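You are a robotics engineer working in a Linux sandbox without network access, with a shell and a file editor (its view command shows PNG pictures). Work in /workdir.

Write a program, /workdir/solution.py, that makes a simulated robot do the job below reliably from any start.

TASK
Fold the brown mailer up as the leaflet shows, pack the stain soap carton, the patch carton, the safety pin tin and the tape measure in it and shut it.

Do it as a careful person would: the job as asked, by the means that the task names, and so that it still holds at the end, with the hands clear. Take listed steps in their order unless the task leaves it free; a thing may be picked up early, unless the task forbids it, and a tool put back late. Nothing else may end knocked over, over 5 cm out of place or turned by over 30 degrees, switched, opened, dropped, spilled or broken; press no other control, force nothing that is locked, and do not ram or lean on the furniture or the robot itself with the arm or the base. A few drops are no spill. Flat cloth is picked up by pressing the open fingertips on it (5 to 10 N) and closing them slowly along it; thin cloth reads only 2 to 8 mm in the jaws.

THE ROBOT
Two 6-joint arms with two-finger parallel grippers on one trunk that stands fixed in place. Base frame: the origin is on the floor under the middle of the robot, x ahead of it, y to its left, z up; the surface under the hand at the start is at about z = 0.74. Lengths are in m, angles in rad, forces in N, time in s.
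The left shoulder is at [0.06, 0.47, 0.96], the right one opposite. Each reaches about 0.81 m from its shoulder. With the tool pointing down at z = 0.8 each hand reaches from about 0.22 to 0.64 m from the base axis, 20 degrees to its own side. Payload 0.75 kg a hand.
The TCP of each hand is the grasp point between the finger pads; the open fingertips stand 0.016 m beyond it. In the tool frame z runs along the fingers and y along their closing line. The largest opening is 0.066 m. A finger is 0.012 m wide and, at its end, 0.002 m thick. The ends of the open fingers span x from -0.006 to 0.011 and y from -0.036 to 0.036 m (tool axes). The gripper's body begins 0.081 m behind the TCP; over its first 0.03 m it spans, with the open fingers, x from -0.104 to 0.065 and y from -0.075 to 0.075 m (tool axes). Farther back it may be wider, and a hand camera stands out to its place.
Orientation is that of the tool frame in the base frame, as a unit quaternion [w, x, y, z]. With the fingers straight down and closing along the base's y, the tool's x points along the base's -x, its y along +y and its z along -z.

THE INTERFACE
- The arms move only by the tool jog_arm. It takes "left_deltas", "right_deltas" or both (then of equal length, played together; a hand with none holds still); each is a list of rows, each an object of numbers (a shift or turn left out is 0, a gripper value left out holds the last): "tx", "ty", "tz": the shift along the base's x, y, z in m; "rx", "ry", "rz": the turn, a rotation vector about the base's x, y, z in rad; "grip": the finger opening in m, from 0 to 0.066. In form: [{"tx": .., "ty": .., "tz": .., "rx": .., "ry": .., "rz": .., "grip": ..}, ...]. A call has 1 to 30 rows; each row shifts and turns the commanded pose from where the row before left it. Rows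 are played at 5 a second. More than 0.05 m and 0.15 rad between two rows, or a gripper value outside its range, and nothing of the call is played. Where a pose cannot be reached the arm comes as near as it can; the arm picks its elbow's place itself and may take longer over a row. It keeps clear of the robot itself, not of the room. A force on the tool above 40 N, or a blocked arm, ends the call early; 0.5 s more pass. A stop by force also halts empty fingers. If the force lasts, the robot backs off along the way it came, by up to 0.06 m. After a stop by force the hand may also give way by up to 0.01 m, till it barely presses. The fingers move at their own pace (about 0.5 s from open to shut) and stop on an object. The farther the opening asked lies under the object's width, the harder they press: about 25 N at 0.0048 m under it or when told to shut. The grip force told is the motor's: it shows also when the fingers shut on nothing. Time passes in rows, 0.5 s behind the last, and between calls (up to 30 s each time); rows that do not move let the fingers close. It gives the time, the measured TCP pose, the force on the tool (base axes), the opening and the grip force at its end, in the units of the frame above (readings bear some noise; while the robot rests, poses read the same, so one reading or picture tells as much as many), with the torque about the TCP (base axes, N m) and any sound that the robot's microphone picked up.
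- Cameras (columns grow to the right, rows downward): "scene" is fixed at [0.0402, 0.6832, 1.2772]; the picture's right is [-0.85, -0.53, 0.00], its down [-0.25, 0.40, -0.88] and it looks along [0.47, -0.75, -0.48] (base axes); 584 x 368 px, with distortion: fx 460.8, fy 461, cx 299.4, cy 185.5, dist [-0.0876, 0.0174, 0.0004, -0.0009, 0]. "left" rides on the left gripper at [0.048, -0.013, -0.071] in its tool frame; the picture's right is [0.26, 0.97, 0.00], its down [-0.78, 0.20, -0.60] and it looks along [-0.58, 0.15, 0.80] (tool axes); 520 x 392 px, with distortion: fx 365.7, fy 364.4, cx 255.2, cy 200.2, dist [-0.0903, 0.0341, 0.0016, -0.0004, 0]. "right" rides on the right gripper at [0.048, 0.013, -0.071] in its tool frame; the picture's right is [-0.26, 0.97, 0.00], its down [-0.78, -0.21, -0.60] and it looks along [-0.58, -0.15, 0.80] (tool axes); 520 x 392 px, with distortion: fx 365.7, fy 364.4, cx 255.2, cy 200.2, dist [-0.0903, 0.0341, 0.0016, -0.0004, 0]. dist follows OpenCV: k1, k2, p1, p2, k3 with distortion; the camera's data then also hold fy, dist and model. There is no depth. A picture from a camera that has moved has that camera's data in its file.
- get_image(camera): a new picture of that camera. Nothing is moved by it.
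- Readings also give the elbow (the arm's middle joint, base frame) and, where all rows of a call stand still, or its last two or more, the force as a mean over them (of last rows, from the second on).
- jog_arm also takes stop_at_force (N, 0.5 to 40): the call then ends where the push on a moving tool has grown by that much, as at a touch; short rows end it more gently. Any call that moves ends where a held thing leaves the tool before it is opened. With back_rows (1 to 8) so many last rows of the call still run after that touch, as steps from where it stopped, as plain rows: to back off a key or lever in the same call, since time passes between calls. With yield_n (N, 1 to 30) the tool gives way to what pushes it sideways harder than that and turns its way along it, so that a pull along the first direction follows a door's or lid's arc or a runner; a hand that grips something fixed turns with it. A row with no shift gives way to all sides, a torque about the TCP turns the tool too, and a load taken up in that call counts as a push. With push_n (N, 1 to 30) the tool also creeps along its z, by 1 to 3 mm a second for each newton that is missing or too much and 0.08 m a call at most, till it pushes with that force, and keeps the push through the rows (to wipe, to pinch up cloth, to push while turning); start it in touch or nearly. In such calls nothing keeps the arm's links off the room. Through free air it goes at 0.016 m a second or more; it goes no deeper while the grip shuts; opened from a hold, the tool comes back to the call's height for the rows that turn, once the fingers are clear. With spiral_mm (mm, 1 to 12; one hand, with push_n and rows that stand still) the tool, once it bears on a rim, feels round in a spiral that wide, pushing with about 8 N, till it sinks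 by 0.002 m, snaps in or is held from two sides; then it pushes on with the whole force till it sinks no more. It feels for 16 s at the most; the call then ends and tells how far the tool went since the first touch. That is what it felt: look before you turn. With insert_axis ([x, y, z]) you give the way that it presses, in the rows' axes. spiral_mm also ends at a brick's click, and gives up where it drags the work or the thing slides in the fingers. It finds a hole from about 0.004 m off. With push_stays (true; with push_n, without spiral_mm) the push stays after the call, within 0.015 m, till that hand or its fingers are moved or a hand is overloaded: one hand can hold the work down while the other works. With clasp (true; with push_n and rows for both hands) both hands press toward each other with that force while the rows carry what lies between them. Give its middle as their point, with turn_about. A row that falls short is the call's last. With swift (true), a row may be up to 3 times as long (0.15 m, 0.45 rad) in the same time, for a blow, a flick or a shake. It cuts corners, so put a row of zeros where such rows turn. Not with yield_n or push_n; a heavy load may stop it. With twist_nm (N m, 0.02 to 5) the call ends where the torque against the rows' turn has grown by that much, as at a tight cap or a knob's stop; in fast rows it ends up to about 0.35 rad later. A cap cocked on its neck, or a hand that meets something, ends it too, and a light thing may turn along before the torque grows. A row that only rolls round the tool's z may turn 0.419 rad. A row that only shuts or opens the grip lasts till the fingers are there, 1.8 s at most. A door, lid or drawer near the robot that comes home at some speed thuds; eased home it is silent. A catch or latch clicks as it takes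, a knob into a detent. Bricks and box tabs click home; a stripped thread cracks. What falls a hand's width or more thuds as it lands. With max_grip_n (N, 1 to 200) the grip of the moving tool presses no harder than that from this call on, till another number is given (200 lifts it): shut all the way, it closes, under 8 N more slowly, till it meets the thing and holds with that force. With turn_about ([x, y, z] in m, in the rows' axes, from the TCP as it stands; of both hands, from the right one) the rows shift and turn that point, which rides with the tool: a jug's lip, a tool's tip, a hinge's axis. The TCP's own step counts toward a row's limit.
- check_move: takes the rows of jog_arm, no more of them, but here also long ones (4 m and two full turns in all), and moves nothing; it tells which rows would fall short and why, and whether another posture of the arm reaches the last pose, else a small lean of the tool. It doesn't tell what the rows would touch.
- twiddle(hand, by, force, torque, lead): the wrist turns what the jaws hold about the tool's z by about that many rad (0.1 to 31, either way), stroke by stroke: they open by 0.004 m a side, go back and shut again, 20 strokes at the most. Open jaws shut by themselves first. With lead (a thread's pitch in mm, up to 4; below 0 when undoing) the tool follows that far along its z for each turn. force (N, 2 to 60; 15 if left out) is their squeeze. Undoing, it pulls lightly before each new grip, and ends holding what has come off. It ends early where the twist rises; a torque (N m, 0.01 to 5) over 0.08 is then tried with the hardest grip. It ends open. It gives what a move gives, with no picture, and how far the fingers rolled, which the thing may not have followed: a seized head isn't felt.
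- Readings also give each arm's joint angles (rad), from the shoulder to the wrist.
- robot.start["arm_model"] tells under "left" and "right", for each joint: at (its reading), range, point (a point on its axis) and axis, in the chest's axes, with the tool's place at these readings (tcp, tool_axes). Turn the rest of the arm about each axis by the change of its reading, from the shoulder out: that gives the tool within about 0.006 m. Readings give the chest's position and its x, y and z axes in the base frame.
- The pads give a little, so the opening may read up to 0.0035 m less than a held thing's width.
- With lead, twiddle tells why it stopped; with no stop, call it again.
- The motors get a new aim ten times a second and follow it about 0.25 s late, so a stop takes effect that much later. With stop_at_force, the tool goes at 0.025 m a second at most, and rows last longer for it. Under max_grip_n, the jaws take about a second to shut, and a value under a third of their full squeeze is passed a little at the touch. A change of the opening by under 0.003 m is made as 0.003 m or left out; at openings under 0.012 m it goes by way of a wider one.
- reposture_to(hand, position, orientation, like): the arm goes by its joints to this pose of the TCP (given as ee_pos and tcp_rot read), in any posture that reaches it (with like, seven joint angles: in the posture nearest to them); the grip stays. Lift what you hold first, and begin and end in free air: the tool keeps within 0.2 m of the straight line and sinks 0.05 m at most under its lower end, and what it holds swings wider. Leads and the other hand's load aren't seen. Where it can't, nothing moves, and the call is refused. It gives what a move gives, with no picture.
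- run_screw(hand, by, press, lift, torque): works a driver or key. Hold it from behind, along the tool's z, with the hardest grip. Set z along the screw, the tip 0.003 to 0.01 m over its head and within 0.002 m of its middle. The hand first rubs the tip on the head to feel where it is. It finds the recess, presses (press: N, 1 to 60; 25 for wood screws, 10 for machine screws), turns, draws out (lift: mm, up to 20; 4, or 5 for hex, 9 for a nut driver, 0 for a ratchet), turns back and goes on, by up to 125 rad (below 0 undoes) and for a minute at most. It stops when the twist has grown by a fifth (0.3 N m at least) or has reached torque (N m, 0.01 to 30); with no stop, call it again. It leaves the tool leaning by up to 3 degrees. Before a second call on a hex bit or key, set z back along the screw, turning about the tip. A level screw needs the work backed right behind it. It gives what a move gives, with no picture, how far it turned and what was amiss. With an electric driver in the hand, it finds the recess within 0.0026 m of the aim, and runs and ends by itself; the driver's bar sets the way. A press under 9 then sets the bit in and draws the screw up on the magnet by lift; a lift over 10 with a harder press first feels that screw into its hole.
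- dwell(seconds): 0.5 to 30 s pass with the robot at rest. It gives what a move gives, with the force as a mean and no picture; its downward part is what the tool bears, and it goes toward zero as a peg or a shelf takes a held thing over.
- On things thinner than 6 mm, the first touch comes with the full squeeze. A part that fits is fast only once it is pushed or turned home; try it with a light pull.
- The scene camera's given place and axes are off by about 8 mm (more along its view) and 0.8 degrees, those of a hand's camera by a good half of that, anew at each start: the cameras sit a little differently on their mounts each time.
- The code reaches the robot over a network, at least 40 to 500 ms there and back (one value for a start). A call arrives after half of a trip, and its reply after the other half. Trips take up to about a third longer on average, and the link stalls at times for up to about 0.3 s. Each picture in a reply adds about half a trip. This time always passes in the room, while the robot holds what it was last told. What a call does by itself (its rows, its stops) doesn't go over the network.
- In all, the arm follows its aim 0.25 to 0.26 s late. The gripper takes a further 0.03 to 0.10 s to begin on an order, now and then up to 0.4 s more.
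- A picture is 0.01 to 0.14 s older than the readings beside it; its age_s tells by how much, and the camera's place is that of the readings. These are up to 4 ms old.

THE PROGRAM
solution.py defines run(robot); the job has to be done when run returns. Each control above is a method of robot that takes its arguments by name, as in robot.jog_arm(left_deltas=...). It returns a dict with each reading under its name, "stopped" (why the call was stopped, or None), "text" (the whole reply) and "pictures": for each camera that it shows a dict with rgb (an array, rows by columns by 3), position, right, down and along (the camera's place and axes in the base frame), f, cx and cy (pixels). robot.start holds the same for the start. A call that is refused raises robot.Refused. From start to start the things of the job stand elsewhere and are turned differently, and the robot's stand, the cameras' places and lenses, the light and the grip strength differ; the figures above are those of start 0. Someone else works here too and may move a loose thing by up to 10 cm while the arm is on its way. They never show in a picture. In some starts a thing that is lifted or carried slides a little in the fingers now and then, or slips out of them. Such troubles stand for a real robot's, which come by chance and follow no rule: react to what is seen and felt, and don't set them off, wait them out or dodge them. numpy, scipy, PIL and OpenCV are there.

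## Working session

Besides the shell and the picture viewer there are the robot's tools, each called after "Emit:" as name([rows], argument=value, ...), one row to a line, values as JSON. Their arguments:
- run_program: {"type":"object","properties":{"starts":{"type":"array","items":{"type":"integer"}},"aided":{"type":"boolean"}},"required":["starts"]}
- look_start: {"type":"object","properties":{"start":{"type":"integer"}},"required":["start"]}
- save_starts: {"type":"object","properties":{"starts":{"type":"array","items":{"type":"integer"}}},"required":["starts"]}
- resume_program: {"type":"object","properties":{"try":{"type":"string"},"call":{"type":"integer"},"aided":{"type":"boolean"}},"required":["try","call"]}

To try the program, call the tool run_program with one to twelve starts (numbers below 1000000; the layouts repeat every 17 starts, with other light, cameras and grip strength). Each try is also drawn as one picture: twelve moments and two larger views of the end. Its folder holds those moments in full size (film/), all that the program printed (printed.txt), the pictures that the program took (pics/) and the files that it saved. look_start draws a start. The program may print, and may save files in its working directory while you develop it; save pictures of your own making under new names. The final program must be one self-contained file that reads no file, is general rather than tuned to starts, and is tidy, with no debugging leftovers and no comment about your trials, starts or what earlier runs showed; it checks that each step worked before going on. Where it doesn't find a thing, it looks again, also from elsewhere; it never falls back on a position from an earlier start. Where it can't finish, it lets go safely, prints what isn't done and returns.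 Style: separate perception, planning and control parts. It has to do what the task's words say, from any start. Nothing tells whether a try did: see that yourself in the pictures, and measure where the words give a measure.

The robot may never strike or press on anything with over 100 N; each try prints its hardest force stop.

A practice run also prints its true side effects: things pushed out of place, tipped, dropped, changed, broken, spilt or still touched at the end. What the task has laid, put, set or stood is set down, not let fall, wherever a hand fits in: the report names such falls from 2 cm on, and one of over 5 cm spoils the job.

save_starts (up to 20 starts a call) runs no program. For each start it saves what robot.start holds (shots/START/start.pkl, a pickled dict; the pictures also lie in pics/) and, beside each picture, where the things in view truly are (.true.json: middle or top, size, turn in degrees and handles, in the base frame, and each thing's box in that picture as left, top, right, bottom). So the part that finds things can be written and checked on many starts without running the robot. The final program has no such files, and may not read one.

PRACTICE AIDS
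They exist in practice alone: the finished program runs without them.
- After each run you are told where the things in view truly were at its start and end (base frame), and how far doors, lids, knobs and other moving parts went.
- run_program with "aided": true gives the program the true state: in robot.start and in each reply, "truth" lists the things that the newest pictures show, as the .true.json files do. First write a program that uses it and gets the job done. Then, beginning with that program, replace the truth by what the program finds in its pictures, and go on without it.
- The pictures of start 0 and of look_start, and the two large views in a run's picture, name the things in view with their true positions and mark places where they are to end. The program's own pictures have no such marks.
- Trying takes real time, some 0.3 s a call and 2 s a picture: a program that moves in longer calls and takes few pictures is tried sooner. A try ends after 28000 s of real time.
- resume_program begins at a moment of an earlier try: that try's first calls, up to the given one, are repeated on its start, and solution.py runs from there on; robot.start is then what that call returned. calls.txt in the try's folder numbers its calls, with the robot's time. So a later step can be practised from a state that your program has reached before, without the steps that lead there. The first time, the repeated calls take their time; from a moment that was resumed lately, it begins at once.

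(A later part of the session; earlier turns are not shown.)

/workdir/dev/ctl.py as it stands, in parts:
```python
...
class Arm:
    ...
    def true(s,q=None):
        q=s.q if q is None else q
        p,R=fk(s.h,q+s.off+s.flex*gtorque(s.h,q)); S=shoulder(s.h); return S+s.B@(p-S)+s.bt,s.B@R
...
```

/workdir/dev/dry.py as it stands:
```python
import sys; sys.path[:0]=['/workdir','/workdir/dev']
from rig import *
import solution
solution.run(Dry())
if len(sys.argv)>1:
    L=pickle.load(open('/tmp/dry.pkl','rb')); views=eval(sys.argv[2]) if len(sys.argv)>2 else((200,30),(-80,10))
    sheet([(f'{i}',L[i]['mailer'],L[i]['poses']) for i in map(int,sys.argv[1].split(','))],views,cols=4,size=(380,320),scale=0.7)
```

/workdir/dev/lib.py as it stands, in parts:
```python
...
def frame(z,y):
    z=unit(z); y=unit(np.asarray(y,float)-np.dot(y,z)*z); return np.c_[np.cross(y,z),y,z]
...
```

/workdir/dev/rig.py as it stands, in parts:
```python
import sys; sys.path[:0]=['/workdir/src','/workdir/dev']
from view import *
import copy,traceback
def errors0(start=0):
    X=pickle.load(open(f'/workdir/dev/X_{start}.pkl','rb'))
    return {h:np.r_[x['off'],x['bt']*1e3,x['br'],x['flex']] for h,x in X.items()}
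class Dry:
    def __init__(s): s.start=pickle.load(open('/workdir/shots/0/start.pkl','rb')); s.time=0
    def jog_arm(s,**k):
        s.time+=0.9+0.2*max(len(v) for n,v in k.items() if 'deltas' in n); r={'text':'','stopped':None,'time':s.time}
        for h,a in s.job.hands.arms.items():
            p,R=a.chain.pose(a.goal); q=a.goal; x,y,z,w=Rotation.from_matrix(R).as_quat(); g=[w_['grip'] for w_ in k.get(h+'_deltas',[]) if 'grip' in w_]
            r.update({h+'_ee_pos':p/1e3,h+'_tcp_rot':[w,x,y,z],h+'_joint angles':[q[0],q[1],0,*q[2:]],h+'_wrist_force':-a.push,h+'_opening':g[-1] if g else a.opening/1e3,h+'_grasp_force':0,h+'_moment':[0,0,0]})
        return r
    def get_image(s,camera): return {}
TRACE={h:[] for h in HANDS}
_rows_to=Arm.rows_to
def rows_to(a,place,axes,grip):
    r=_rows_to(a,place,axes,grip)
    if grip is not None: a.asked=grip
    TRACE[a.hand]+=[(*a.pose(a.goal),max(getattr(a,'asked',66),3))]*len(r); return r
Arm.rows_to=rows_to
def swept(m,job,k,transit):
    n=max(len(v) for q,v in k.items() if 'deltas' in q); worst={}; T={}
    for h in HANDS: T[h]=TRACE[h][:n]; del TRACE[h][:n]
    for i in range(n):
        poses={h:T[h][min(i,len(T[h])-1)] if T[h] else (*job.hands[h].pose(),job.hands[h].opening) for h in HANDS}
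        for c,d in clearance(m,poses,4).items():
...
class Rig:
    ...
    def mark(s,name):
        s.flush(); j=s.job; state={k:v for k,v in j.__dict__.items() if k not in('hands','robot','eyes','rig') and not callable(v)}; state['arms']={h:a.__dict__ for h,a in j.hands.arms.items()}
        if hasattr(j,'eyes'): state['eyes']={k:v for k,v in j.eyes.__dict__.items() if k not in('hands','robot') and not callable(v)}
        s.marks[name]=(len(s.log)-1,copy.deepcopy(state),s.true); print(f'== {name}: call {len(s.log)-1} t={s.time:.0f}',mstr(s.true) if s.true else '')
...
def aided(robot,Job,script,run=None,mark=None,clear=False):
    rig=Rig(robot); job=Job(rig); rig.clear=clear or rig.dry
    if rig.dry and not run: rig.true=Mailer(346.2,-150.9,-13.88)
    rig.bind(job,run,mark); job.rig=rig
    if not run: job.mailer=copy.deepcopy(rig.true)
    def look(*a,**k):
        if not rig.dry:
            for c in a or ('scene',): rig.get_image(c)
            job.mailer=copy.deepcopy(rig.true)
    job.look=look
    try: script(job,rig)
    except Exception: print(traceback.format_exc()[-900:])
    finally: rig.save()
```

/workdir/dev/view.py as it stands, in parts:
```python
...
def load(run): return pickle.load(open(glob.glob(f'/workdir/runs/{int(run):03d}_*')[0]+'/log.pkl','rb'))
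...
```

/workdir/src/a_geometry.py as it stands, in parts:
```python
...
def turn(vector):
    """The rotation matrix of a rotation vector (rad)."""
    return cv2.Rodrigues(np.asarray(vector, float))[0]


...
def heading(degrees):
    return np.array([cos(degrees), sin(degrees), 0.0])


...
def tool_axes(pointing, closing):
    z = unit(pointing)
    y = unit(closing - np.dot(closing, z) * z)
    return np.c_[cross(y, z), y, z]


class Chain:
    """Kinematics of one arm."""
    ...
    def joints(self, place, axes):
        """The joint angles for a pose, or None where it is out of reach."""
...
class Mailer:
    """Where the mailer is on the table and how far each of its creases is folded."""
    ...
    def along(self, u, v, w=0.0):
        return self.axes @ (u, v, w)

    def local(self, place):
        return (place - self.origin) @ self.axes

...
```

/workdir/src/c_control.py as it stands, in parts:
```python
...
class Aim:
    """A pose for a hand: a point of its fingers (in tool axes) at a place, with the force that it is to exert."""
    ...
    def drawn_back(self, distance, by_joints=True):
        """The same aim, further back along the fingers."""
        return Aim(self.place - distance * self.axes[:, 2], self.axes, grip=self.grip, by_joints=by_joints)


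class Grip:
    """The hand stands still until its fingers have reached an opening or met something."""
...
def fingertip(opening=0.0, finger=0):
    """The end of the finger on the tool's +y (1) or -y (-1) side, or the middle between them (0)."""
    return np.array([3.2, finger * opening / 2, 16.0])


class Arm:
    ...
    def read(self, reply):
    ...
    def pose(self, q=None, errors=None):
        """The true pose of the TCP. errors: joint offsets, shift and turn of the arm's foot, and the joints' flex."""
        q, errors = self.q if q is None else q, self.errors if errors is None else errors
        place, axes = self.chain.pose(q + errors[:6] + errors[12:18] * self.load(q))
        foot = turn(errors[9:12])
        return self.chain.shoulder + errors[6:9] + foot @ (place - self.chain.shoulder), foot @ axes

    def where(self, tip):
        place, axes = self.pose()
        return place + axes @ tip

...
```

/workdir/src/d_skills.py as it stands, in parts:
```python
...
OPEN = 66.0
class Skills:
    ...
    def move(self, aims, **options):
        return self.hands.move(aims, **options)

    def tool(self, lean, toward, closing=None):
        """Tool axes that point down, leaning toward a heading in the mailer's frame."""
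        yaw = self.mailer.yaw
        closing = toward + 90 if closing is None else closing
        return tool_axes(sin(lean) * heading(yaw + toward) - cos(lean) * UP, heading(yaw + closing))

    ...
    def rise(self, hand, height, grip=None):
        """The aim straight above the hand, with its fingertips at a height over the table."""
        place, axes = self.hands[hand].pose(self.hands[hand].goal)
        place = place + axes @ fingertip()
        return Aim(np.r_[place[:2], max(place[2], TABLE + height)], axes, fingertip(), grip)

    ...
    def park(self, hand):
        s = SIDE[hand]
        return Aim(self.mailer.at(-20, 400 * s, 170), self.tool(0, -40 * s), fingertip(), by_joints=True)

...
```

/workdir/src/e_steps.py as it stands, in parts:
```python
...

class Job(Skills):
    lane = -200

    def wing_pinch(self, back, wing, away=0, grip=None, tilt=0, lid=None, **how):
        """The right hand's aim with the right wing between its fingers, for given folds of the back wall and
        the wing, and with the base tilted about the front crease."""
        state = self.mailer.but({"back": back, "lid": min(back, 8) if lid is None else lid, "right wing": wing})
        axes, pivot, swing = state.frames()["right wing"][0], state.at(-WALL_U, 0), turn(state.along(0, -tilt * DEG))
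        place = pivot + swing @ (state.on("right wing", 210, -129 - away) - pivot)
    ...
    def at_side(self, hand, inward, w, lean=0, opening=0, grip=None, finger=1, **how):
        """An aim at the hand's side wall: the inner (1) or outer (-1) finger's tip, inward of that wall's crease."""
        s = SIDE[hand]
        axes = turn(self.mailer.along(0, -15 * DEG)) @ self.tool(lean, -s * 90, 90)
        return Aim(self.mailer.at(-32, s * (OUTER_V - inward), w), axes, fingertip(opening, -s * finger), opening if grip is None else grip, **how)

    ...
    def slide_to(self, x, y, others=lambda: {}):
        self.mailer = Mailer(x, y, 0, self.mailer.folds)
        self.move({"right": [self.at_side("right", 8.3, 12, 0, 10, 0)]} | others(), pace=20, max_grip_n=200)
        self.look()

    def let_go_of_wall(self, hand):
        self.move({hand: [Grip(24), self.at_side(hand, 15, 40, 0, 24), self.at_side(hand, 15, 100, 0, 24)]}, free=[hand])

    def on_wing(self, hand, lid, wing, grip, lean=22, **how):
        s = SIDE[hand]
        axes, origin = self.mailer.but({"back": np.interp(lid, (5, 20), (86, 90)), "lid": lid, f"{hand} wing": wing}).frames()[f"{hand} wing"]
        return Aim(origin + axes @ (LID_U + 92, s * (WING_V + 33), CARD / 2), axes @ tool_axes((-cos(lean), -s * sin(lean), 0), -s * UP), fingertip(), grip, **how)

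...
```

View /tmp/m.png

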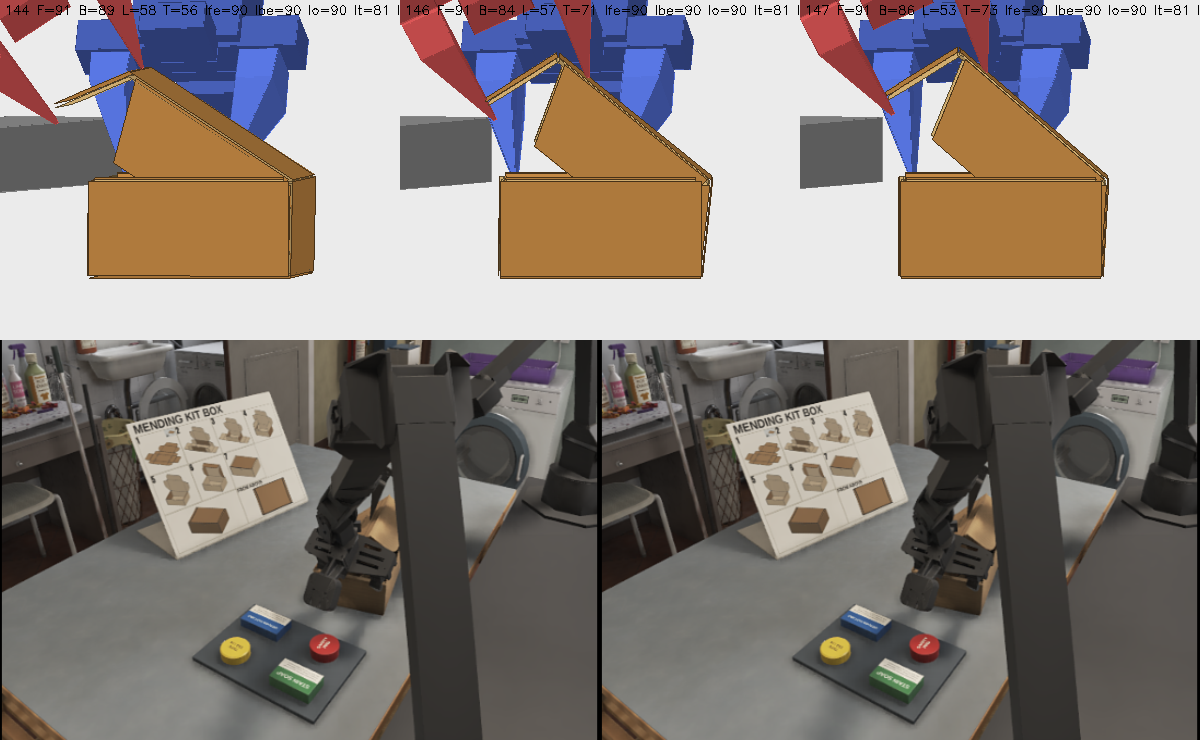

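```bash
cd /workdir
python3 - <<'E'
s=open('src/e_steps.py').read()
a=s.index('    def on_wing(')
s=s[:a]+'''    def pack(self, name, u, v, tilt, lean, slide=0):
        """Takes one of the goods and sets it down in the mailer, having slid it to the left at floor height."""
        arm, (place, yaw), width = self.hands["left"], self.goods[name], GOODS[name][1]
        axes = turn(heading(yaw - 90) * lean * DEG) @ tool_axes(-UP, heading(yaw - 90))
        take = Aim(place + 6 * UP, axes, fingertip(), OPEN)
        self.move({"left": [self.rise("left", 100), take.drawn_back(90), take.drawn_back(25, False)]}, free=["left"])
        self.move({"left": [Aim(place + 6 * UP, axes, fingertip(), pace=12), Grip(0)]}, max_grip_n=7)
        tcp, held = arm.pose()
        foot = (place - tcp) @ held
        print("   held", name, arm.opening, foot)

        def aim(v, up, grip=None, **how):
            axes = turn(self.mailer.along(-tilt * DEG, 0)) @ turn(self.mailer.along(0, -lean * DEG)) @ self.tool(0, 0, -90)
            return Aim(self.mailer.at(u, v + up * sin(tilt) / 3, CARD + width / 2 * sin(tilt) + up), axes, foot, grip, **how)
        self.move({"left": [Aim(place + 25 * UP, axes, foot, pace=15), Aim(place + 95 * UP, axes, foot), aim(v - slide, 95, by_joints=True)]}, free=["left"])
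        self.move({"left": [aim(v - slide, 25, pace=25), aim(v - slide, 4, pace=10), aim(v, 4, pace=12), aim(v, 1), Grip(width + 6), aim(v, 1)]})
        self.move({"left": [aim(v, 25, pace=15), aim(v, 95)]}, free=["left"])
        self.look()

    def lid_at(self, lid, tuck=0):
        return self.mailer.but({"back": 90, "lid": lid, "tuck": tuck})

    def on_tuck(self, tuck, grip, force=0, lid=0, **how):
        axes, origin = self.lid_at(lid, tuck).frames()["tuck"]
        return Aim(origin + axes @ (TUCK_U + 30, -45, CARD / 2), axes @ tool_axes((-cos(45), sin(45), 0), UP), fingertip(), grip, -force * UP, **how)

    def over_lid(self, lean):
        """The right tool's axes for work on the tuck: it closes along u and leans towards the lid's hinge."""
        return turn(self.mailer.along(0, -lean * DEG)) @ self.tool(18, 90, 180)

    def bend_tuck(self):
        """The tuck is turned over by its end, with a push down through the upright lid that steadies the mailer."""
        lid = self.mailer.folds["lid"] + self.mailer.folds["back"] - 90
        self.move({"right": [self.rise("right", 130), self.at_side("right", -60, 290, 20, 40), self.on_tuck(0, 40, lid=lid).drawn_back(60), self.on_tuck(0, 40, lid=lid, pace=25)]}, free=["right"])
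        self.move({"right": [Grip(0), self.on_tuck(0, 0, 4, lid)] + [self.on_tuck(tuck, 0, 5) for tuck in (20, 40, 60, 80, 104)]}, max_grip_n=200, wait=0.6)
        self.look()
        self.move({"right": [self.on_tuck(80, 0, 3), self.on_tuck(58, 0, 1), Grip(40), self.on_tuck(58, 40).drawn_back(55, False)]}, free=["right"])
        self.look()

    def flatten_tuck(self):
        """With one finger behind the lid, the other pushes the tuck down and then squeezes it flat."""
        lid, tuck = self.mailer.folds["lid"] + self.mailer.folds["back"] - 90, self.mailer.folds["tuck"]

        def aim(tuck, opening, up=0, force=0, **how):
            axes, origin = self.lid_at(lid, tuck).frames()["tuck"]
            return Aim(origin + axes @ (TUCK_U + 40, -20, 0) + up * UP, self.over_lid(lid), fingertip(opening, 1), opening, -force * UP, **how)
        self.move({"right": [aim(tuck, 52, 45, by_joints=True), aim(tuck, 52, 8)]}, free=["right"])
        self.move({"right": [aim(fold, 52, force=3) for fold in (tuck, 75, 95, 115)] + [aim(135, 38, force=2)]}, pace=12)
        self.look()
        self.move({"right": [aim(155, 22), aim(172, 9), Grip(0)]}, pace=8, wait=4)
        self.look()
        self.move({"right": [aim(150, 28), aim(120, 46), aim(100, 52, 4), aim(100, 52, 50, pace=25)]}, pace=12, free=["right"])
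        self.look()

    def on_wing(self, hand, lid, wing, grip, lean=42, **how):
        s = SIDE[hand]
        axes, origin = self.mailer.but({"back": np.interp(lid, (5, 20), (86, 90)), "lid": lid, f"{hand} wing": wing}).frames()[f"{hand} wing"]
        return Aim(origin + axes @ (LID_U + 74, s * (WING_V + 39), CARD / 2), axes @ tool_axes((-cos(lean), -s * sin(lean), 0), -s * UP), fingertip(), grip, **how)

    def fold_wings(self):
        lid = self.mailer.folds["lid"] + self.mailer.folds["back"] - 86
        self.move({hand: [self.rise(hand, 110), self.at_side(hand, -90, 240, 30, 40), self.on_wing(hand, lid, 0, 40).drawn_back(50), self.on_wing(hand, lid, 0, 40, pace=25)] for hand in HANDS}, free=HANDS)
        self.move({hand: [Grip(0)] + [self.on_wing(hand, 2, wing, 0) for wing in (15, 35, 55, 75, 96)] for hand in HANDS}, pace=20, twist=0.11, max_grip_n=200)
        self.look()
        self.move({hand: [self.on_wing(hand, lid, wing, 0, lean) for lid, wing, lean in ((12, 96, 42), (25, 94, 42), (42, 91, 38))] for hand in HANDS}, pace=15)
        self.look()

    def off_wing(self, hand):
        s = SIDE[hand]
        return [Grip(14), self.on_wing(hand, 42, 91, 14, 38).drawn_back(50, False),
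                Aim(self.mailer.at(-70, 190 * s, 200), self.tool(45, -s * 35), fingertip(), by_joints=True)]

    def round_tuck(self, lid, tuck, reach, off=0, force=0, **how):
        """The right hand wide open, with the rear fingertip on the lid and the front one on the tuck, reach from its crease."""
        frames = self.lid_at(lid, tuck).frames()
        touch = frames["tuck"][1] + frames["tuck"][0] @ (TUCK_U + reach, -20, 0)
        for lean in range(60, -30, -1):
            axes = self.over_lid(lean)
            if (touch - OPEN * axes[:, 1] - frames["lid"][1]) @ frames["lid"][0][:, 2] > -2:
                break
        print("   lean", lean)
        return Aim(touch - off * axes[:, 2], axes, fingertip(OPEN, 1), OPEN, -force * UP, **how)

    def tuck_in(self):
        lid, tuck = self.mailer.folds["lid"], self.mailer.folds["tuck"]
        self.move({"right": self.off_wing("right") + [self.round_tuck(lid, tuck, 44, 75, by_joints=True), self.round_tuck(lid, tuck, 44, 12)]}, free=["right"])
        self.look()
        self.move({"right": [self.round_tuck(lid + 1, tuck + 2, 44, force=1, pace=6)], "left": [Grip(0)] * 3 + self.off_wing("left")}, free=["left"])
        self.look()
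        self.move({"right": [self.round_tuck(*stage, force=2) for stage in ((50, 110, 45), (59, 114, 45))]}, pace=12, twist=0.08)
        self.look()
        self.move({"right": [self.round_tuck(*stage, force=2) for stage in ((65, 113, 40), (71, 107, 28), (77, 100, 17))]}, pace=10, twist=0.08)
        self.look()
        top = self.mailer.at(-40, -10, 66)
        self.move({"right": [self.round_tuck(77, 100, 17, 20), Aim(top + 34 * UP, self.over_lid(0), fingertip(), 20), Aim(top, self.over_lid(0), fingertip(), push=-5 * UP, pace=8),
                             Aim(top, self.over_lid(0), fingertip(), push=-14 * UP)]}, wait=1)
        self.look()
        self.move({"right": [Aim(top + 80 * UP, self.over_lid(0), fingertip())]}, wait=1)
        self.look()
'''
s=s.replace('class Job(Skills):','GOODS = {"patch carton": (80, 46, 17), "stain soap carton": (72, 44, 19), "safety pin tin": (50, 50, 18), "tape measure": (54, 50, 17)}\n\n\nclass Job(Skills):')
open('src/e_steps.py','w').write(s)
s=open('dev/rig.py').read()
s=s.replace("            job.mailer=copy.deepcopy(rig.true)\n    job.look=look","""            job.mailer=copy.deepcopy(rig.true)
        goods()
    def goods():
        job.goods={n:(np.array(t['centre'])*1e3-UP*t['size'][2]*500,(t['yaw']+45)%90-45) for n,t in rig.items.items() if 'board' not in n and 'size' in t and 'centre' in t}
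    if not rig.items and run: rig.items=dict(rig.log[-1]['items'])
    goods()
    job.look=look""")
open('dev/rig.py','w').write(s)
open('solution.py','w').write('''import sys; sys.path[:0]=['/workdir/src','/workdir/dev']
from rig import *
from e_steps import *
def script(j,rig):
    if rig.dry: j.mailer.folds.update({'left inner':99})
    j.move({'right':[j.at_side('right',15,12,0,24),j.at_side('right',8.3,12,0,10,0),Grip(0)]},max_grip_n=200)
    j.slide_to(355,-45)
    j.let_go_of_wall('right')
    j.move({'right':[j.park('right')]})
    j.pack('patch carton',-5,18,10,8)
    j.pack('stain soap carton',-5,0,10,8,42)
    j.pack('tape measure',31,-58,22,22)
    j.pack('safety pin tin',-27,-58,22,8)
    print({n:j.mailer.local(p) for n,(p,y) in j.goods.items()})
    j.move({'left':[j.park('left')]})
    rig.mark('packed')
    j.bend_tuck()
    if rig.dry: j.mailer.folds.update({'tuck':55})
    j.flatten_tuck()
    if rig.dry: j.mailer.folds.update({'tuck':100})
    rig.mark('flat')
    j.fold_wings()
    if rig.dry: j.mailer.folds.update({'lid':40,'left wing':88,'right wing':88})
    rig.mark('wings')
    j.tuck_in()
def run(robot): aided(robot,Job,script,54,'box')
''')
E
python3 - <<'E'
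import sys; sys.path[:0]=['/workdir/src','/workdir/dev']
from view import *
L=load(54)
for n,t in L[119]['items'].items(): print(t)
E
python3 dev/dry.py | cut -c1-220 | tail -62
```

```text
{'name': 'stain soap carton', 'centre': [0.353, 0.232, 0.757], 'size': [0.072, 0.044, 0.019], 'yaw': 0.0, 'tilt': 0, 'foot_top_z': [0.748, 0.767]}
{'name': 'patch carton', 'centre': [0.475, 0.148, 0.756], 'size': [0.08, 0.046, 0.017], 'yaw': 0.0, 'tilt': 0, 'foot_top_z': [0.748, 0.765]}
{'name': 'safety pin tin', 'centre': [0.353, 0.148, 0.757], 'size': [0.05, 0.05, 0.018], 'yaw': -90.0, 'tilt': 0, 'foot_top_z': [0.748, 0.766]}
{'name': 'tape measure', 'centre': [0.477, 0.232, 0.756], 'size': [0.054, 0.05, 0.017], 'yaw': 0.0, 'tilt': 0, 'foot_top_z': [0.748, 0.765]}
120 script R -32,-100,12 o0 | @356,-105,-0.0 F=87 li=99 ri=100 r.fing-1~ro:-3@3 
121 slide_to R -32,-100,12 o0 | @355,-45,0.0  r.fing+1~rfe:-7@1 r.fing+1~ro:-11@1 r.fing+1~rt:-11@1 r.fing+1~ri:-6@1 r.fing-1~ro:-3@2 
122 let_go_of_ R -32,-100,100 o24 |  l.rail~hand:-9@3 
123 script R -20,-400,170 o24 |   
124 pack L 117,193,38 o66 |  l.d405~T:-11@7 l.fing+1~lw:-15@10 l.fing+1~L:-8@10 l.body~T:-8@15 l.rail~T:3@11 l.rail~L:3@14 l.body~L:2@18 
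125 pack L 120,193,14 o0 |   
   held patch carton 0.0 [ 2.4  0.  21.9]
126 pack L -5,25,108 o0 |  l.rail~T:-12@5 l.body~T:-2@6 l.fing-1~lw:-14@5 l.fing+1~lw:-14@5 l.fing+1~L:-3@6 l.cam~L:-4@6 l.cam~T:-11@7 l.cam~lw:2@6 
127 pack L -5,19,14 o52 |   
128 pack L -5,25,108 o52 |   
129 pack L -5,277,38 o66 |  l.cam~T:2@2 
130 pack L -2,277,14 o0 |   
   held stain soap carton 0.0 [ 2.4  0.  21.9]
131 pack L -5,-35,108 o0 |  l.cam~T:-11@10 l.cam~L:3@12 
132 pack L -5,1,14 o50 |   
133 pack L -5,7,108 o50 |   
134 pack L 113,277,37 o66 |  l.cam~L:-3@2 l.cam~T:-11@2 l.cam~lw:3@2 l.fing+1~L:-8@3 l.rail~T:1@4 l.body~T:2@3 l.fing+1~lw:-14@4 
135 pack L 122,277,14 o0 |   
   held tape measure 0.0 [ 1.  -0.  21.6]
136 pack L 31,-44,113 o0 |  l.rail~L:2@8 l.rail~T:-12@7 l.body~T:-15@8 l.fing-1~lw:-14@8 l.fing+1~lw:-8@7 l.fing-1~L:-11@9 l.fing+1~L:-14@8 l.fing+1~T:-8@8 l.body~L:2@9 l.cam~L:-7@9 l.cam~T:-11@10 
137 pack L 31,-56,19 o56 |  l.cam~L:4@0 
138 pack L 31,-44,113 o56 |  l.cam~L:3@3 l.cam~T:3@3 
139 pack L -5,193,39 o66 |  l.cam~L:1@1 l.cam~T:-1@2 
140 pack L -2,193,14 o0 |   
   held safety pin tin 0.0 [ 2.4  0.  21.9]
141 pack L -27,-44,113 o0 |   
142 pack L -27,-56,19 o56 |   
143 pack L -27,-44,113 o56 |   
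{'stain soap carton': array([ -2. , 277. ,   7.5]), 'patch carton': array([120. , 193. ,   7.5]), 'safety pin tin': array([ -2., 193.,   8.]), 'tape measure': array([122. , 277. ,   7.5])}
144 script L -20,400,170 o56 |  l.cam~T:-5@2 l.rail~T:-4@4 l.fing+1~L:-8@5 l.fing+1~T:-10@5 l.fing+1~lw:-8@5 
== packed: call 144 t=67 @355,-104,-0.1 F=89 B=89 L=4 lfe=90 lbe=90 lo=90 lt=81 li=59 rfe=90 rbe=90 ro=90 rt=80 ri=99 rw=-1
145 bend_tuck R 58,-45,224 o40 |   
^^^^^^^^^^^^^^^^^^^^^^^^^^^^^^^^^^^^^^^^^^^^^^^^^^^^^^^^^^^^^^^^^^^^^^
  File "/workdir/src/d_skills.py", line 14, in move
    return self.hands.move(aims, **options)
           ~~~~~~~~~~~~~~~^^^^^^^^^^^^^^^^^
  File "/workdir/src/c_control.py", line 165, in move
    rows[hand] += self.arms[hand].rows(aims[hand][stage], max(counts.values()) if together else count)
                  ~~~~~~~~~~~~~~~~~~~~^^^^^^^^^^^^^^^^^^^^^^^^^^^^^^^^^^^^^^^^^^^^^^^^^^^^^^^^^^^^^^^^
  File "/workdir/src/c_control.py", line 119, in rows
    first, last, push, rows = self.goal, self.readings_for(aim.place, aim.axes), self.push, []
                                         ~~~~~~~~~~~~~~~~~^^^^^^^^^^^^^^^^^^^^^
  File "/workdir/src/c_control.py", line 101, in readings_for
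    raise Trouble(f"the {self.hand} hand cannot reach {np.round(place)}")
c_control.Trouble: the right hand cannot reach [384. -99. 956.]
```

```bash
cd /workdir && ls shots | tr '\n' ' '; python3 - <<'E'
import json,glob,numpy as np,pickle
P=np.load('dev/true_poses.npy')
for s in range(17):
    T={}
    for f in glob.glob(f'shots/{s}/**/*.true.json',recursive=True):
        d=json.load(open(f)); d=d if isinstance(d,list) else d.get('things',d)
        for t in d: T[t['name']]=t
    g=lambda n,k='centre': np.round(np.array(T[n][k])[:2]*1e3) if n in T else None
    st=pickle.load(open(f'shots/{s}/start.pkl','rb')); c=st['pictures']['scene']
    print(s,'mailer',np.round(P[s][:2]*1e3),round(np.degrees(P[s][2])),'board',g('goods board'),'patch',g('patch carton'),'cam',np.round(np.array(c['position'])*1e3),np.round(c['along'],2),round(c['f']),c['rgb'].shape[:2],[n for n in T if 'mailer' not in n and n not in('goods board','patch carton','stain soap carton','safety pin tin','tape measure')])
E
```

```text
0 1 10 11 12 13 14 15 16 2 3 4 5 6 7 8 9 0 mailer [ 346. -151.] -14 board None patch [475. 148.] cam [  40.  683. 1277.] [ 0.47 -0.75 -0.48] 461 (368, 584) []
1 mailer [269. -55.] 6 board [315. 290.] patch [375. 248.] cam [ 190. -122. 1834.] [ 0.15  0.2  -0.97] 444 (368, 584) []
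2 mailer [ 296. -130.] 5 board [365. 240.] patch [425. 198.] cam [ 142.  850. 1198.] [ 0.22 -0.9  -0.37] 470 (368, 584) []
3 mailer [ 238. -177.] -4 board [315. 190.] patch [375. 148.] cam [ 234. -865. 1190.] [ 0.21  0.91 -0.35] 433 (368, 584) []
4 mailer [ 307. -238.] -2 board [365. 140.] patch [425.  98.] cam [ 322. -996. 1088.] [ 0.1   0.97 -0.22] 454 (368, 584) []
5 mailer [ 310. -204.] 6 board [365. 140.] patch [425.  98.] cam [ 149. -950. 1115.] [ 0.38  0.89 -0.25] 470 (368, 584) []
6 mailer [ 299. -215.] -8 board None patch [425.  98.] cam [ 128. -946. 1120.] [ 0.38  0.89 -0.26] 470 (368, 584) []
7 mailer [ 248. -262.] -2 board [315. 140.] patch [375.  98.] cam [ 294.  738. 1232.] [ 0.05 -0.91 -0.42] 463 (368, 584) []
8 mailer [ 344. -150.] -18 board None patch [475. 148.] cam [ 254. -887. 1111.] [ 0.22  0.94 -0.25] 455 (368, 584) []
9 mailer [ 248. -172.] 3 board None patch [375. 148.] cam [ 254.  820. 1173.] [ 0.08 -0.94 -0.33] 470 (368, 584) []
10 mailer [ 287. -244.] -12 board [365.  90.] patch [425.  48.] cam [  71. -860. 1246.] [ 0.41  0.8  -0.44] 470 (368, 584) []
11 mailer [ 308. -191.] -12 board [365. 140.] patch [425.  98.] cam [ 170. -878. 1250.] [ 0.28  0.86 -0.43] 457 (368, 584) []
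12 mailer [ 240. -155.] 10 board [315. 190.] patch [375. 148.] cam [ 415. -934. 1114.] [-0.06  0.97 -0.25] 440 (368, 584) []
13 mailer [285. -70.] 0 board None patch [375. 248.] cam [ 115.  903. 1178.] [ 0.22 -0.92 -0.33] 445 (368, 584) []
14 mailer [ 298. -194.] 16 board [365. 140.] patch [425.  98.] cam [ 142. -877. 1223.] [ 0.35  0.84 -0.42] 470 (368, 584) []
15 mailer [ 272. -160.] -2 board None patch [375. 148.] cam [ 213.  -26. 1832.] [ 0.12 -0.   -0.99] 363 (368, 584) []
16 mailer [ 309. -248.] -1 board [365. 140.] patch [425.  98.] cam [ 348.  764. 1143.] [ 0.08 -0.94 -0.34] 470 (368, 584) []
```

```bash
cd /workdir && cat > /tmp/t.py <<'E'
import sys; sys.path[:0]=['/workdir/src','/workdir/dev']
from rig import *
from e_steps import *
Chain.RANGE=Chain.RANGE*2; Chain.RANGE[2,0]=0
np.set_printoptions(precision=2)
c=Chain('right')
for box in ((345,-85),(375,-50)):
  for ph in (30,50,70):
    for flip in (1,-1):
        out=[]
        for T in (0,35,70,104):
            m=Mailer(*box,0,{'back':90,'tuck':T}); R,o=m.frames()['tuck']
            A=R@tool_axes((-cos(ph),sin(ph),0),flip*UP); p=o+R@(TUCK_U+30,-45,1.5)-A@fingertip()
            q=c.joints(p,A); out.append(str(q[3:]) if q is not None else None)
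        print(box,ph,flip,*out)
E
python3 /tmp/t.py
```

```text
(345, -85) 30 1 [ 0.5   1.04 -1.18] [-0.04  0.28 -0.9 ] [-2.44  0.73  1.34] [-2.66  1.61  1.36]
(345, -85) 30 -1 [0.51 1.03 1.94] [0.   0.27 2.19] [-2.48  0.73 -1.78] [-2.67  1.62 -1.78]
(345, -85) 50 1 [ 1.02  0.93 -1.67] [ 1.65  0.43 -2.69] [2.93 0.8  1.96] [3.02 1.55 1.4 ]
(345, -85) 50 -1 [1.03 0.93 1.44] [1.67 0.45 0.42] [ 2.9   0.81 -1.17] [ 2.99  1.55 -1.73]
(345, -85) 70 1 [ 1.51  1.07 -2.17] [ 1.87  0.93 -3.04] [2.29 1.09 2.28] [2.41 1.43 1.54]
(345, -85) 70 -1 [1.52 1.07 0.95] [1.87 0.94 0.09] [ 2.27  1.1  -0.85] [ 2.4   1.42 -1.59]
(375, -50) 30 1 [ 0.48  1.1  -1.12] [-0.05  0.32 -0.89] [-2.42  0.67  1.29] [-2.68  1.5   1.3 ]
(375, -50) 30 -1 [0.48 1.09 2.01] [-0.02  0.31  2.22] [-2.45  0.67 -1.83] [-2.7   1.5  -1.83]
(375, -50) 50 1 [ 0.98  0.94 -1.58] [ 1.57  0.4  -2.58] [2.94 0.73 1.96] [3.03 1.43 1.42]
(375, -50) 50 -1 [0.99 0.94 1.54] [1.59 0.42 0.53] [ 2.91  0.74 -1.16] [ 3.01  1.42 -1.72]
(375, -50) 70 1 [ 1.5   1.03 -2.08] [ 1.87  0.87 -2.97] [2.3  1.02 2.33] [2.45 1.34 1.6 ]
(375, -50) 70 -1 [1.51 1.03 1.04] [1.87 0.88 0.16] [ 2.29  1.02 -0.8 ] [ 2.43  1.33 -1.53]
```

```bash
cd /workdir && python3 - <<'E'
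s=open('src/e_steps.py').read()
s=s.replace("(TUCK_U + 30, -45, CARD / 2), axes @ tool_axes((-cos(45), sin(45), 0), UP)","(TUCK_U + 28, -64, CARD / 2), axes @ tool_axes((-cos(72), sin(72), 0), -UP)")
s=s.replace('''self.move({"left": [self.rise("left", 100), take.drawn_back(90), take.drawn_back(25, False)]}, free=["left"])''','''beside = Aim(self.mailer.at(-30, 200, 120), self.tool(0, 0, -90), fingertip(), by_joints=True)
        self.move({"left": [self.rise("left", 100), beside, Aim(place + 70 * UP, axes, fingertip(), OPEN, by_joints=True), Aim(place + 30 * UP, axes, fingertip())]}, free=["left"])''')
s=s.replace("Aim(place + 95 * UP, axes, foot), aim(v - slide, 95, by_joints=True)]","Aim(place + 70 * UP, axes, foot), beside, aim(v - slide, 95, by_joints=True)]")
s=s.replace('self.at_side("right", -60, 290, 20, 40), self.on_tuck(0, 40, lid=lid).drawn_back(60)','self.at_side("right", -100, 200, 45, 40), self.on_tuck(0, 40, lid=lid).drawn_back(60)')
open('src/e_steps.py','w').write(s)
s=open('solution.py').read()
s=s.replace("j.slide_to(355,-45)","j.slide_to(345,-85)").replace("j.pack('patch carton',-5,18,10,8)","j.pack('patch carton',0,18,10,20)").replace("j.move({'left':[j.park('left')]})","j.move({'left':[Aim(j.mailer.at(-30,200,120),j.tool(0,0,-90),fingertip(),by_joints=True),j.park('left')]})")
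s=s.replace("    j.bend_tuck()","    if rig.dry: j.mailer.origin[:2]=345,-85\n    j.bend_tuck()")
open('solution.py','w').write(s)
E
python3 dev/dry.py | cut -c1-250 | tail -52
```

```text
120 script R -32,-100,12 o0 | @356,-105,-0.0 F=87 li=99 ri=100 r.fing-1~ro:-3@3 
121 slide_to R -32,-100,12 o0 | @345,-85,0.0  l.d405~T:2@0 r.fing+1~rfe:-8@0 r.fing+1~ro:-6@0 r.fing+1~rt:-11@0 r.fing+1~ri:-11@0 r.fing-1~ro:-3@1 
122 let_go_of_ R -32,-100,100 o24 |  l.d405~T:2@0 
123 script R -20,-400,170 o24 |  l.d405~T:2@0 
124 pack L 130,233,38 o66 |  l.d405~T:-2@2 l.rail~lw:3@28 
125 pack L 130,233,38 o66 |   
126 pack L 130,233,14 o0 |   
   held patch carton 0.0 [ 1.1 -0.  21.6]
127 pack L -0,25,108 o0 |   
128 pack L -0,19,14 o52 |   
129 pack L -0,25,108 o52 |   
130 pack L 8,317,38 o66 |   
131 pack L 8,317,14 o0 |   
   held stain soap carton 0.0 [ 2.4  0.  21.9]
^^^^^^^^^^^^^^^^^^^^^^^^^^^^^^^^^^^^^^^^^^^^^^^^^^^^^^^^^^^^^^^^^^^^^^^^^^^^^^^^^^^^^^^^^^^^^^^^^^^^^^
  File "/workdir/src/d_skills.py", line 14, in move
    return self.hands.move(aims, **options)
           ~~~~~~~~~~~~~~~^^^^^^^^^^^^^^^^^
  File "/workdir/src/c_control.py", line 163, in move
    counts = {hand: self.arms[hand].steps(way[stage], pace, twist) for hand, way in aims.items() if stage < len(way)}
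                    ~~~~~~~~~~~~~~~~~~~~~^^^^^^^^^^^^^^^^^^^^^^^^^
  File "/workdir/src/c_control.py", line 110, in steps
    joints = np.abs(self.readings_for(aim.place, aim.axes) - self.goal).max() if aim.by_joints else 0
                    ~~~~~~~~~~~~~~~~~^^^^^^^^^^^^^^^^^^^^^
  File "/workdir/src/c_control.py", line 101, in readings_for
    raise Trouble(f"the {self.hand} hand cannot reach {np.round(place)}")
c_control.Trouble: the left hand cannot reach [ 335. -118.  863.]
```

```bash
cd /workdir && python3 - <<'E'
s=open('src/e_steps.py').read()
a=s.index('    def pack('); b=s.index('    def lid_at(')
s=s[:a]+'''    def beside(self):
        return Aim(self.mailer.at(-30, 215, 120), self.tool(0, 0, -90), fingertip(), by_joints=True)

    def take(self, name, lean):
        """Lifts one of the goods. Gives the middle of its underside in the tool's frame."""
        arm, (place, yaw) = self.hands["left"], self.goods[name]
        axes = turn(heading(yaw - 90) * lean * DEG) @ tool_axes(-UP, heading(yaw - 90))

        def aim(up, grip=None, **how):
            return Aim(place + up * UP, axes, fingertip(), grip, **how)
        self.move({"left": [self.rise("left", 100), self.beside(), aim(80, OPEN, by_joints=True), aim(30)]}, free=["left"])
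        self.move({"left": [aim(6, pace=12), Grip(0)]}, max_grip_n=7)
        tcp, held = arm.pose()
        self.move({"left": [aim(30, pace=15), aim(80), self.beside()]}, free=["left"])
        print("   held", name, arm.opening, (place - tcp) @ held)
        return (place - tcp) @ held

    def put(self, name, foot, u, v, tilt, lean, slide=0):
        """Sets the held thing down in the mailer, having slid it to the left at floor height."""
        width = GOODS[name][1]

        def aim(v, up, grip=None, **how):
            for slant in range(tilt, 40):
                axes = turn(self.mailer.along(-slant * DEG, 0)) @ turn(self.mailer.along(0, -lean * DEG)) @ self.tool(0, 0, -90)
                place = self.mailer.at(u, v + up * sin(slant) / 3, CARD + width / 2 * sin(slant) + up)
                if np.linalg.norm(place - 221 * axes[:, 2] - self.hands["left"].chain.shoulder) < 584:
                    break
            return Aim(place, axes, foot, grip, **how)
        self.move({"left": [aim(v - slide, 95, by_joints=True)]}, free=["left"])
        self.move({"left": [aim(v - slide, 25, pace=25), aim(v - slide, 4, pace=10), aim(v, 4, pace=12), aim(v, 1), Grip(width + 6), aim(v, 1)]})
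        self.move({"left": [aim(v, 25, pace=15), aim(v, 95)]}, free=["left"])
        self.look()

'''+s[b:]
open('src/e_steps.py','w').write(s)
open('solution.py','w').write('''import sys; sys.path[:0]=['/workdir/src','/workdir/dev']
from rig import *
from e_steps import *
def script(j,rig):
    foot=j.take('patch carton',12)
    j.move({'right':[j.at_side('right',15,12,0,24),j.at_side('right',8.3,12,0,10,0),Grip(0)]},max_grip_n=200)
    j.slide_to(340,-45)
    j.let_go_of_wall('right')
    j.move({'right':[j.park('right')]})
    j.put('patch carton',foot,0,18,10,12)
    for name,*where in (('stain soap carton',0,0,10,12,42),('tape measure',31,-58,22,24),('safety pin tin',-27,-58,22,4)):
        j.put(name,j.take(name,where[3]),*where)
    j.move({'left':[j.beside(),j.park('left')]})
    j.look(); print({n:(j.mailer.local(p),y) for n,(p,y) in j.goods.items()})
    rig.mark('packed')
    j.bend_tuck()
    if rig.dry: j.mailer.folds.update({'tuck':55})
    j.flatten_tuck()
    if rig.dry: j.mailer.folds.update({'tuck':100})
    rig.mark('flat')
    j.fold_wings()
    if rig.dry: j.mailer.folds.update({'lid':40,'left wing':88,'right wing':88})
    rig.mark('wings')
    j.tuck_in()
def run(robot): aided(robot,Job,script,54,'box')
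''')
E
python3 dev/dry.py | cut -c1-250 | tail -52
```

```text
131 take L 13,277,38 o66 |   
132 take L 13,277,14 o0 |   
133 take L -30,215,120 o0 |   
   held stain soap carton 0.0 [ 2.   0.  21.9]
134 put L 0,-35,108 o0 |  l.cam~T:2@4 
135 put L 0,1,14 o50 |   
136 put L 0,7,108 o50 |   
137 take L 137,277,38 o66 |   
138 take L 137,277,14 o0 |   
139 take L -30,215,120 o0 |   
   held tape measure 0.0 [ 0.8 -0.  21.5]
140 put L 31,-44,113 o0 |  l.cam~T:-3@3 
141 put L 31,-56,19 o56 |   
142 put L 31,-44,113 o56 |   
143 take L 13,193,38 o66 |  l.cam~T:-3@2 
144 take L 13,193,14 o0 |   
145 take L -30,215,120 o0 |   
   held safety pin tin 0.0 [ 2.8  0.  22. ]
146 put L -27,-44,113 o0 |   
147 put L -27,-56,19 o56 |   
148 put L -27,-44,113 o56 |   
149 script L -20,400,170 o56 |   
{'stain soap carton': (array([ 13. , 277. ,   7.5]), 0.0), 'patch carton': (array([135. , 193. ,   7.5]), 0.0), 'safety pin tin': (array([ 13., 193.,   8.]), 0.0), 'tape measure': (array([137. , 277. ,   7.5]), 0.0)}
== packed: call 149 t=75 @355,-104,-0.1 F=89 B=89 L=4 lfe=90 lbe=90 lo=90 lt=81 li=59 rfe=90 rbe=90 ro=90 rt=80 ri=99 rw=-1
150 bend_tuck R 58,-64,222 o40 |   
151 bend_tuck R 39,-64,188 o0 |  r.fing+1~T:-7@5 
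152 bend_tuck R 28,-116,218 o40 |  r.fing+1~T:-4@6 
153 flatten_tu R 52,-20,226 o52 | T=55 r.fing-1~T:-8@10 
154 flatten_tu R 51,-20,166 o38 |  r.fing+1~T:-13@7 
155 flatten_tu R 59,-20,155 o0 |  r.fing+1~T:-12@1 r.cam~T:3@2 r.fing-1~L:-3@3 
156 flatten_tu R 46,-20,238 o52 |  r.fing+1~T:-13@0 
== flat: call 156 t=104 @355,-104,-0.1 F=89 B=89 L=4 lfe=90 lbe=90 lo=90 lt=81 li=59 rfe=90 rbe=90 ro=90 rt=80 ri=99 rw=-1
157 fold_wings L 66,131,138 o40 | R 66,-131,138 o40 | T=100  
158 fold_wings L 35,88,139 o0 | R 35,-88,139 o0 |  l.fing+1~lw:-8@5 r.fing-1~rw:-7@4 l.fing-1~T:-11@18 r.fing+1~T:-11@19 l.rail~hand:8@19 
159 fold_wings L -12,91,93 o0 | R -12,-91,93 o0 |  l.fing-1~T:-5@0 l.rail~hand:8@1 r.fing+1~T:-5@0 l.body~beam:5@5 l.wrist~beam:7@5 r.body~beam:5@5 r.wrist~beam:7@5 
== wings: call 159 t=118 @355,-104,-0.1 F=89 B=89 L=4 lfe=90 lbe=90 lo=90 lt=81 li=59 rfe=90 rbe=90 ro=90 rt=80 ri=99 rw=-1
   lean -5
   lean -5
160 tuck_in R -13,-24,140 o66 | L=40 lw=88 rw=88 l.fing+1~lw:-4@0 l.body~beam:5@0 l.wrist~beam:7@0 r.body~beam:5@1 r.wrist~beam:7@0 r.rail~beam:12@1 r.cam~beam:-10@2 
161 tuck_in R -13,-24,140 o66 |  l.fing+1~lw:-4@0 l.body~beam:5@0 l.wrist~beam:7@0 
   lean -4
162 tuck_in L -70,190,200 o14 | R -14,-20,126 o66 |  l.body~beam:5@5 l.wrist~beam:7@0 l.rail~beam:12@5 l.cam~beam:-10@5 
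   lean 4
   lean 12
163 tuck_in R -20,-20,94 o66 |  r.fing-1~L:-8@3 r.fing+1~T:-4@0 r.cam~L:-3@3 r.cam~T:-4@3 r.cam~rw:-1@3 
   lean 13
   lean 8
   lean 5
164 tuck_in R -30,-20,80 o66 |  r.fing-1~L:-11@3 r.cam~L:-1@3 r.cam~T:-10@3 r.cam~rw:-6@3 r.rail~L:-0@3 r.body~L:-0@3 r.rail~T:-0@3 r.body~T:0@3 
   lean 5
165 tuck_in R -40,-10,66 o20 |  r.fing-1~L:-14@1 r.cam~L:-1@0 r.cam~T:-11@7 r.cam~rw:-5@7 r.fing-1~T:-14@1 r.rail~L:-12@6 r.body~L:-12@6 r.rail~T:-12@6 r.body~T:-12@7 
166 tuck_in R -40,-10,146 o20 |  r.fing-1~L:-14@0 r.cam~L:2@0 r.fing-1~T:-14@0 r.cam~T:-5@0 r.cam~rw:0@0 
```

```bash
cd /workdir && python3 - <<'E'
s=open('src/e_steps.py').read()
s=s.replace("grip, lean=42, **how","grip, lean=25, **how").replace("(LID_U + 74, s * (WING_V + 39), CARD / 2)","(LID_U + 88, s * (WING_V + 38), CARD / 2)")
s=s.replace("((12, 96, 42), (25, 94, 42), (42, 91, 38))","((12, 96, 25), (25, 94, 25), (42, 91, 21))").replace("self.on_wing(hand, 42, 91, 14, 38).drawn_back(50, False)","self.on_wing(hand, 42, 91, 14, 21).drawn_back(50, False)")
s=s.replace("Aim(self.mailer.at(-70, 190 * s, 200), self.tool(45, -s * 35), fingertip(), by_joints=True)]","Aim(self.mailer.at(-60, 150 * s, 200), self.tool(45, -s * 30), fingertip(), by_joints=True)]")
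s=s.replace('''self.move({"right": [aim(tuck, 52, 45, by_joints=True), aim(tuck, 52, 8)]}, free=["right"])''','''self.move({"right": self.off_wing("right") + [aim(tuck, 52, 50, by_joints=True), aim(tuck, 52, 8)]}, free=["right"])
        self.look()''')
s=s.replace('''            return Aim(origin + axes @ (TUCK_U + 40, -20, 0) + up * UP, self.over_lid(lid), fingertip(opening, 1), opening, -force * UP, **how)''','''            tool = self.over_lid(lid - 4)
            return Aim(origin + axes @ (TUCK_U + 40, -25, 0) - up * tool[:, 2], tool, fingertip(opening, 1), opening, force * tool[:, 2], **how)''')
s=s.replace('''[aim(150, 28), aim(120, 46), aim(100, 52, 4), aim(100, 52, 50, pace=25)]}, pace=12, free=["right"])''','''[aim(150, 28), aim(120, 46), aim(100, 52, 4), aim(100, 52, 12)]}, pace=12, free=["right"])''')
s=s.replace('''self.move({"right": self.off_wing("right") + [self.round_tuck(lid, tuck, 44, 75, by_joints=True), self.round_tuck(lid, tuck, 44, 12)]}, free=["right"])''','''self.move({"right": [self.round_tuck(lid, tuck, 44, 12)]}, free=["right"])''').replace("(TUCK_U + reach, -20, 0)","(TUCK_U + reach, -25, 0)")
open('src/e_steps.py','w').write(s)
s=open('solution.py').read()
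a=s.index("    j.bend_tuck()")
s=s[:a]+'''    if rig.dry: rig.true.origin[:2]=340,-45
    j.bend_tuck()
    if rig.dry: j.mailer.folds.update({'tuck':55})
    rig.mark('bent')
    j.fold_wings()
    if rig.dry: j.mailer.folds.update({'lid':40,'left wing':88,'right wing':88})
    rig.mark('wings')
    j.flatten_tuck()
    if rig.dry: j.mailer.folds.update({'tuck':100})
    rig.mark('flat')
    j.tuck_in()
def run(robot): aided(robot,Job,script,54,'box')
'''
open('solution.py','w').write(s)
E
python3 dev/dry.py | cut -c1-250 | tail -26
```

```text
151 bend_tuck R 39,-64,188 o0 |  r.fing+1~T:-7@5 
152 bend_tuck R 28,-116,218 o40 |  r.fing+1~T:-4@6 
== bent: call 152 t=89 @340,-45,-0.1 F=89 B=89 L=4 lfe=90 lbe=90 lo=90 lt=81 li=59 rfe=90 rbe=90 ro=90 rt=80 ri=99 rw=-1
153 fold_wings L 65,130,152 o40 | R 65,-130,152 o40 | T=55  
154 fold_wings L 36,88,153 o0 | R 36,-88,153 o0 |  l.fing+1~lw:-6@5 r.fing-1~rw:-6@5 l.fing-1~T:-14@18 r.fing+1~T:-15@19 
155 fold_wings L -21,91,104 o0 | R -21,-91,104 o0 |  l.fing-1~T:-6@0 r.fing+1~T:-6@0 
== wings: call 155 t=102 @340,-45,-0.1 F=89 B=89 L=4 lfe=90 lbe=90 lo=90 lt=81 li=59 rfe=90 rbe=90 ro=90 rt=80 ri=99 rw=-1
156 flatten_tu R -38,-27,185 o52 | L=40 lw=88 rw=88 l.fing+1~lw:-4@0 
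157 flatten_tu R -5,-25,137 o38 |  l.fing+1~lw:-4@0 r.fing+1~T:-12@7 
158 flatten_tu R 8,-25,133 o0 |  l.fing+1~lw:-4@0 r.fing+1~T:-12@1 
159 flatten_tu R -28,-29,160 o52 |  l.fing+1~lw:-4@0 r.fing+1~T:-12@0 
== flat: call 159 t=117 @340,-45,-0.1 F=89 B=89 L=4 lfe=90 lbe=90 lo=90 lt=81 li=59 rfe=90 rbe=90 ro=90 rt=80 ri=99 rw=-1
   lean -5
160 tuck_in R -13,-29,140 o66 | T=100 l.fing-1~T:-7@0 l.fing+1~lw:-4@0 
   lean -4
161 tuck_in L -60,150,200 o14 | R -14,-25,126 o66 |  l.fing-1~T:-8@0 
   lean 4
   lean 12
162 tuck_in R -20,-25,94 o66 |  r.fing-1~L:-8@3 r.fing+1~T:-4@0 r.cam~L:-3@3 r.cam~T:-3@3 r.cam~rw:-1@3 
   lean 13
   lean 8
   lean 5
163 tuck_in R -30,-25,80 o66 |  r.fing-1~L:-11@3 r.cam~L:-1@3 r.cam~T:-10@3 r.cam~rw:-6@3 r.rail~L:-0@3 r.body~L:-0@3 r.rail~T:-0@3 r.body~T:0@3 
   lean 5
164 tuck_in R -40,-10,66 o20 |  r.fing-1~L:-14@1 r.cam~L:-0@0 r.cam~T:-11@7 r.fing-1~T:-14@1 r.cam~rw:-5@7 r.rail~L:-12@6 r.body~L:-12@6 r.rail~T:-12@6 r.body~T:-12@7 
165 tuck_in R -40,-10,146 o20 |  r.fing-1~L:-14@0 r.cam~L:2@0 r.fing-1~T:-14@0 r.cam~T:-5@0 r.cam~rw:0@0 
```

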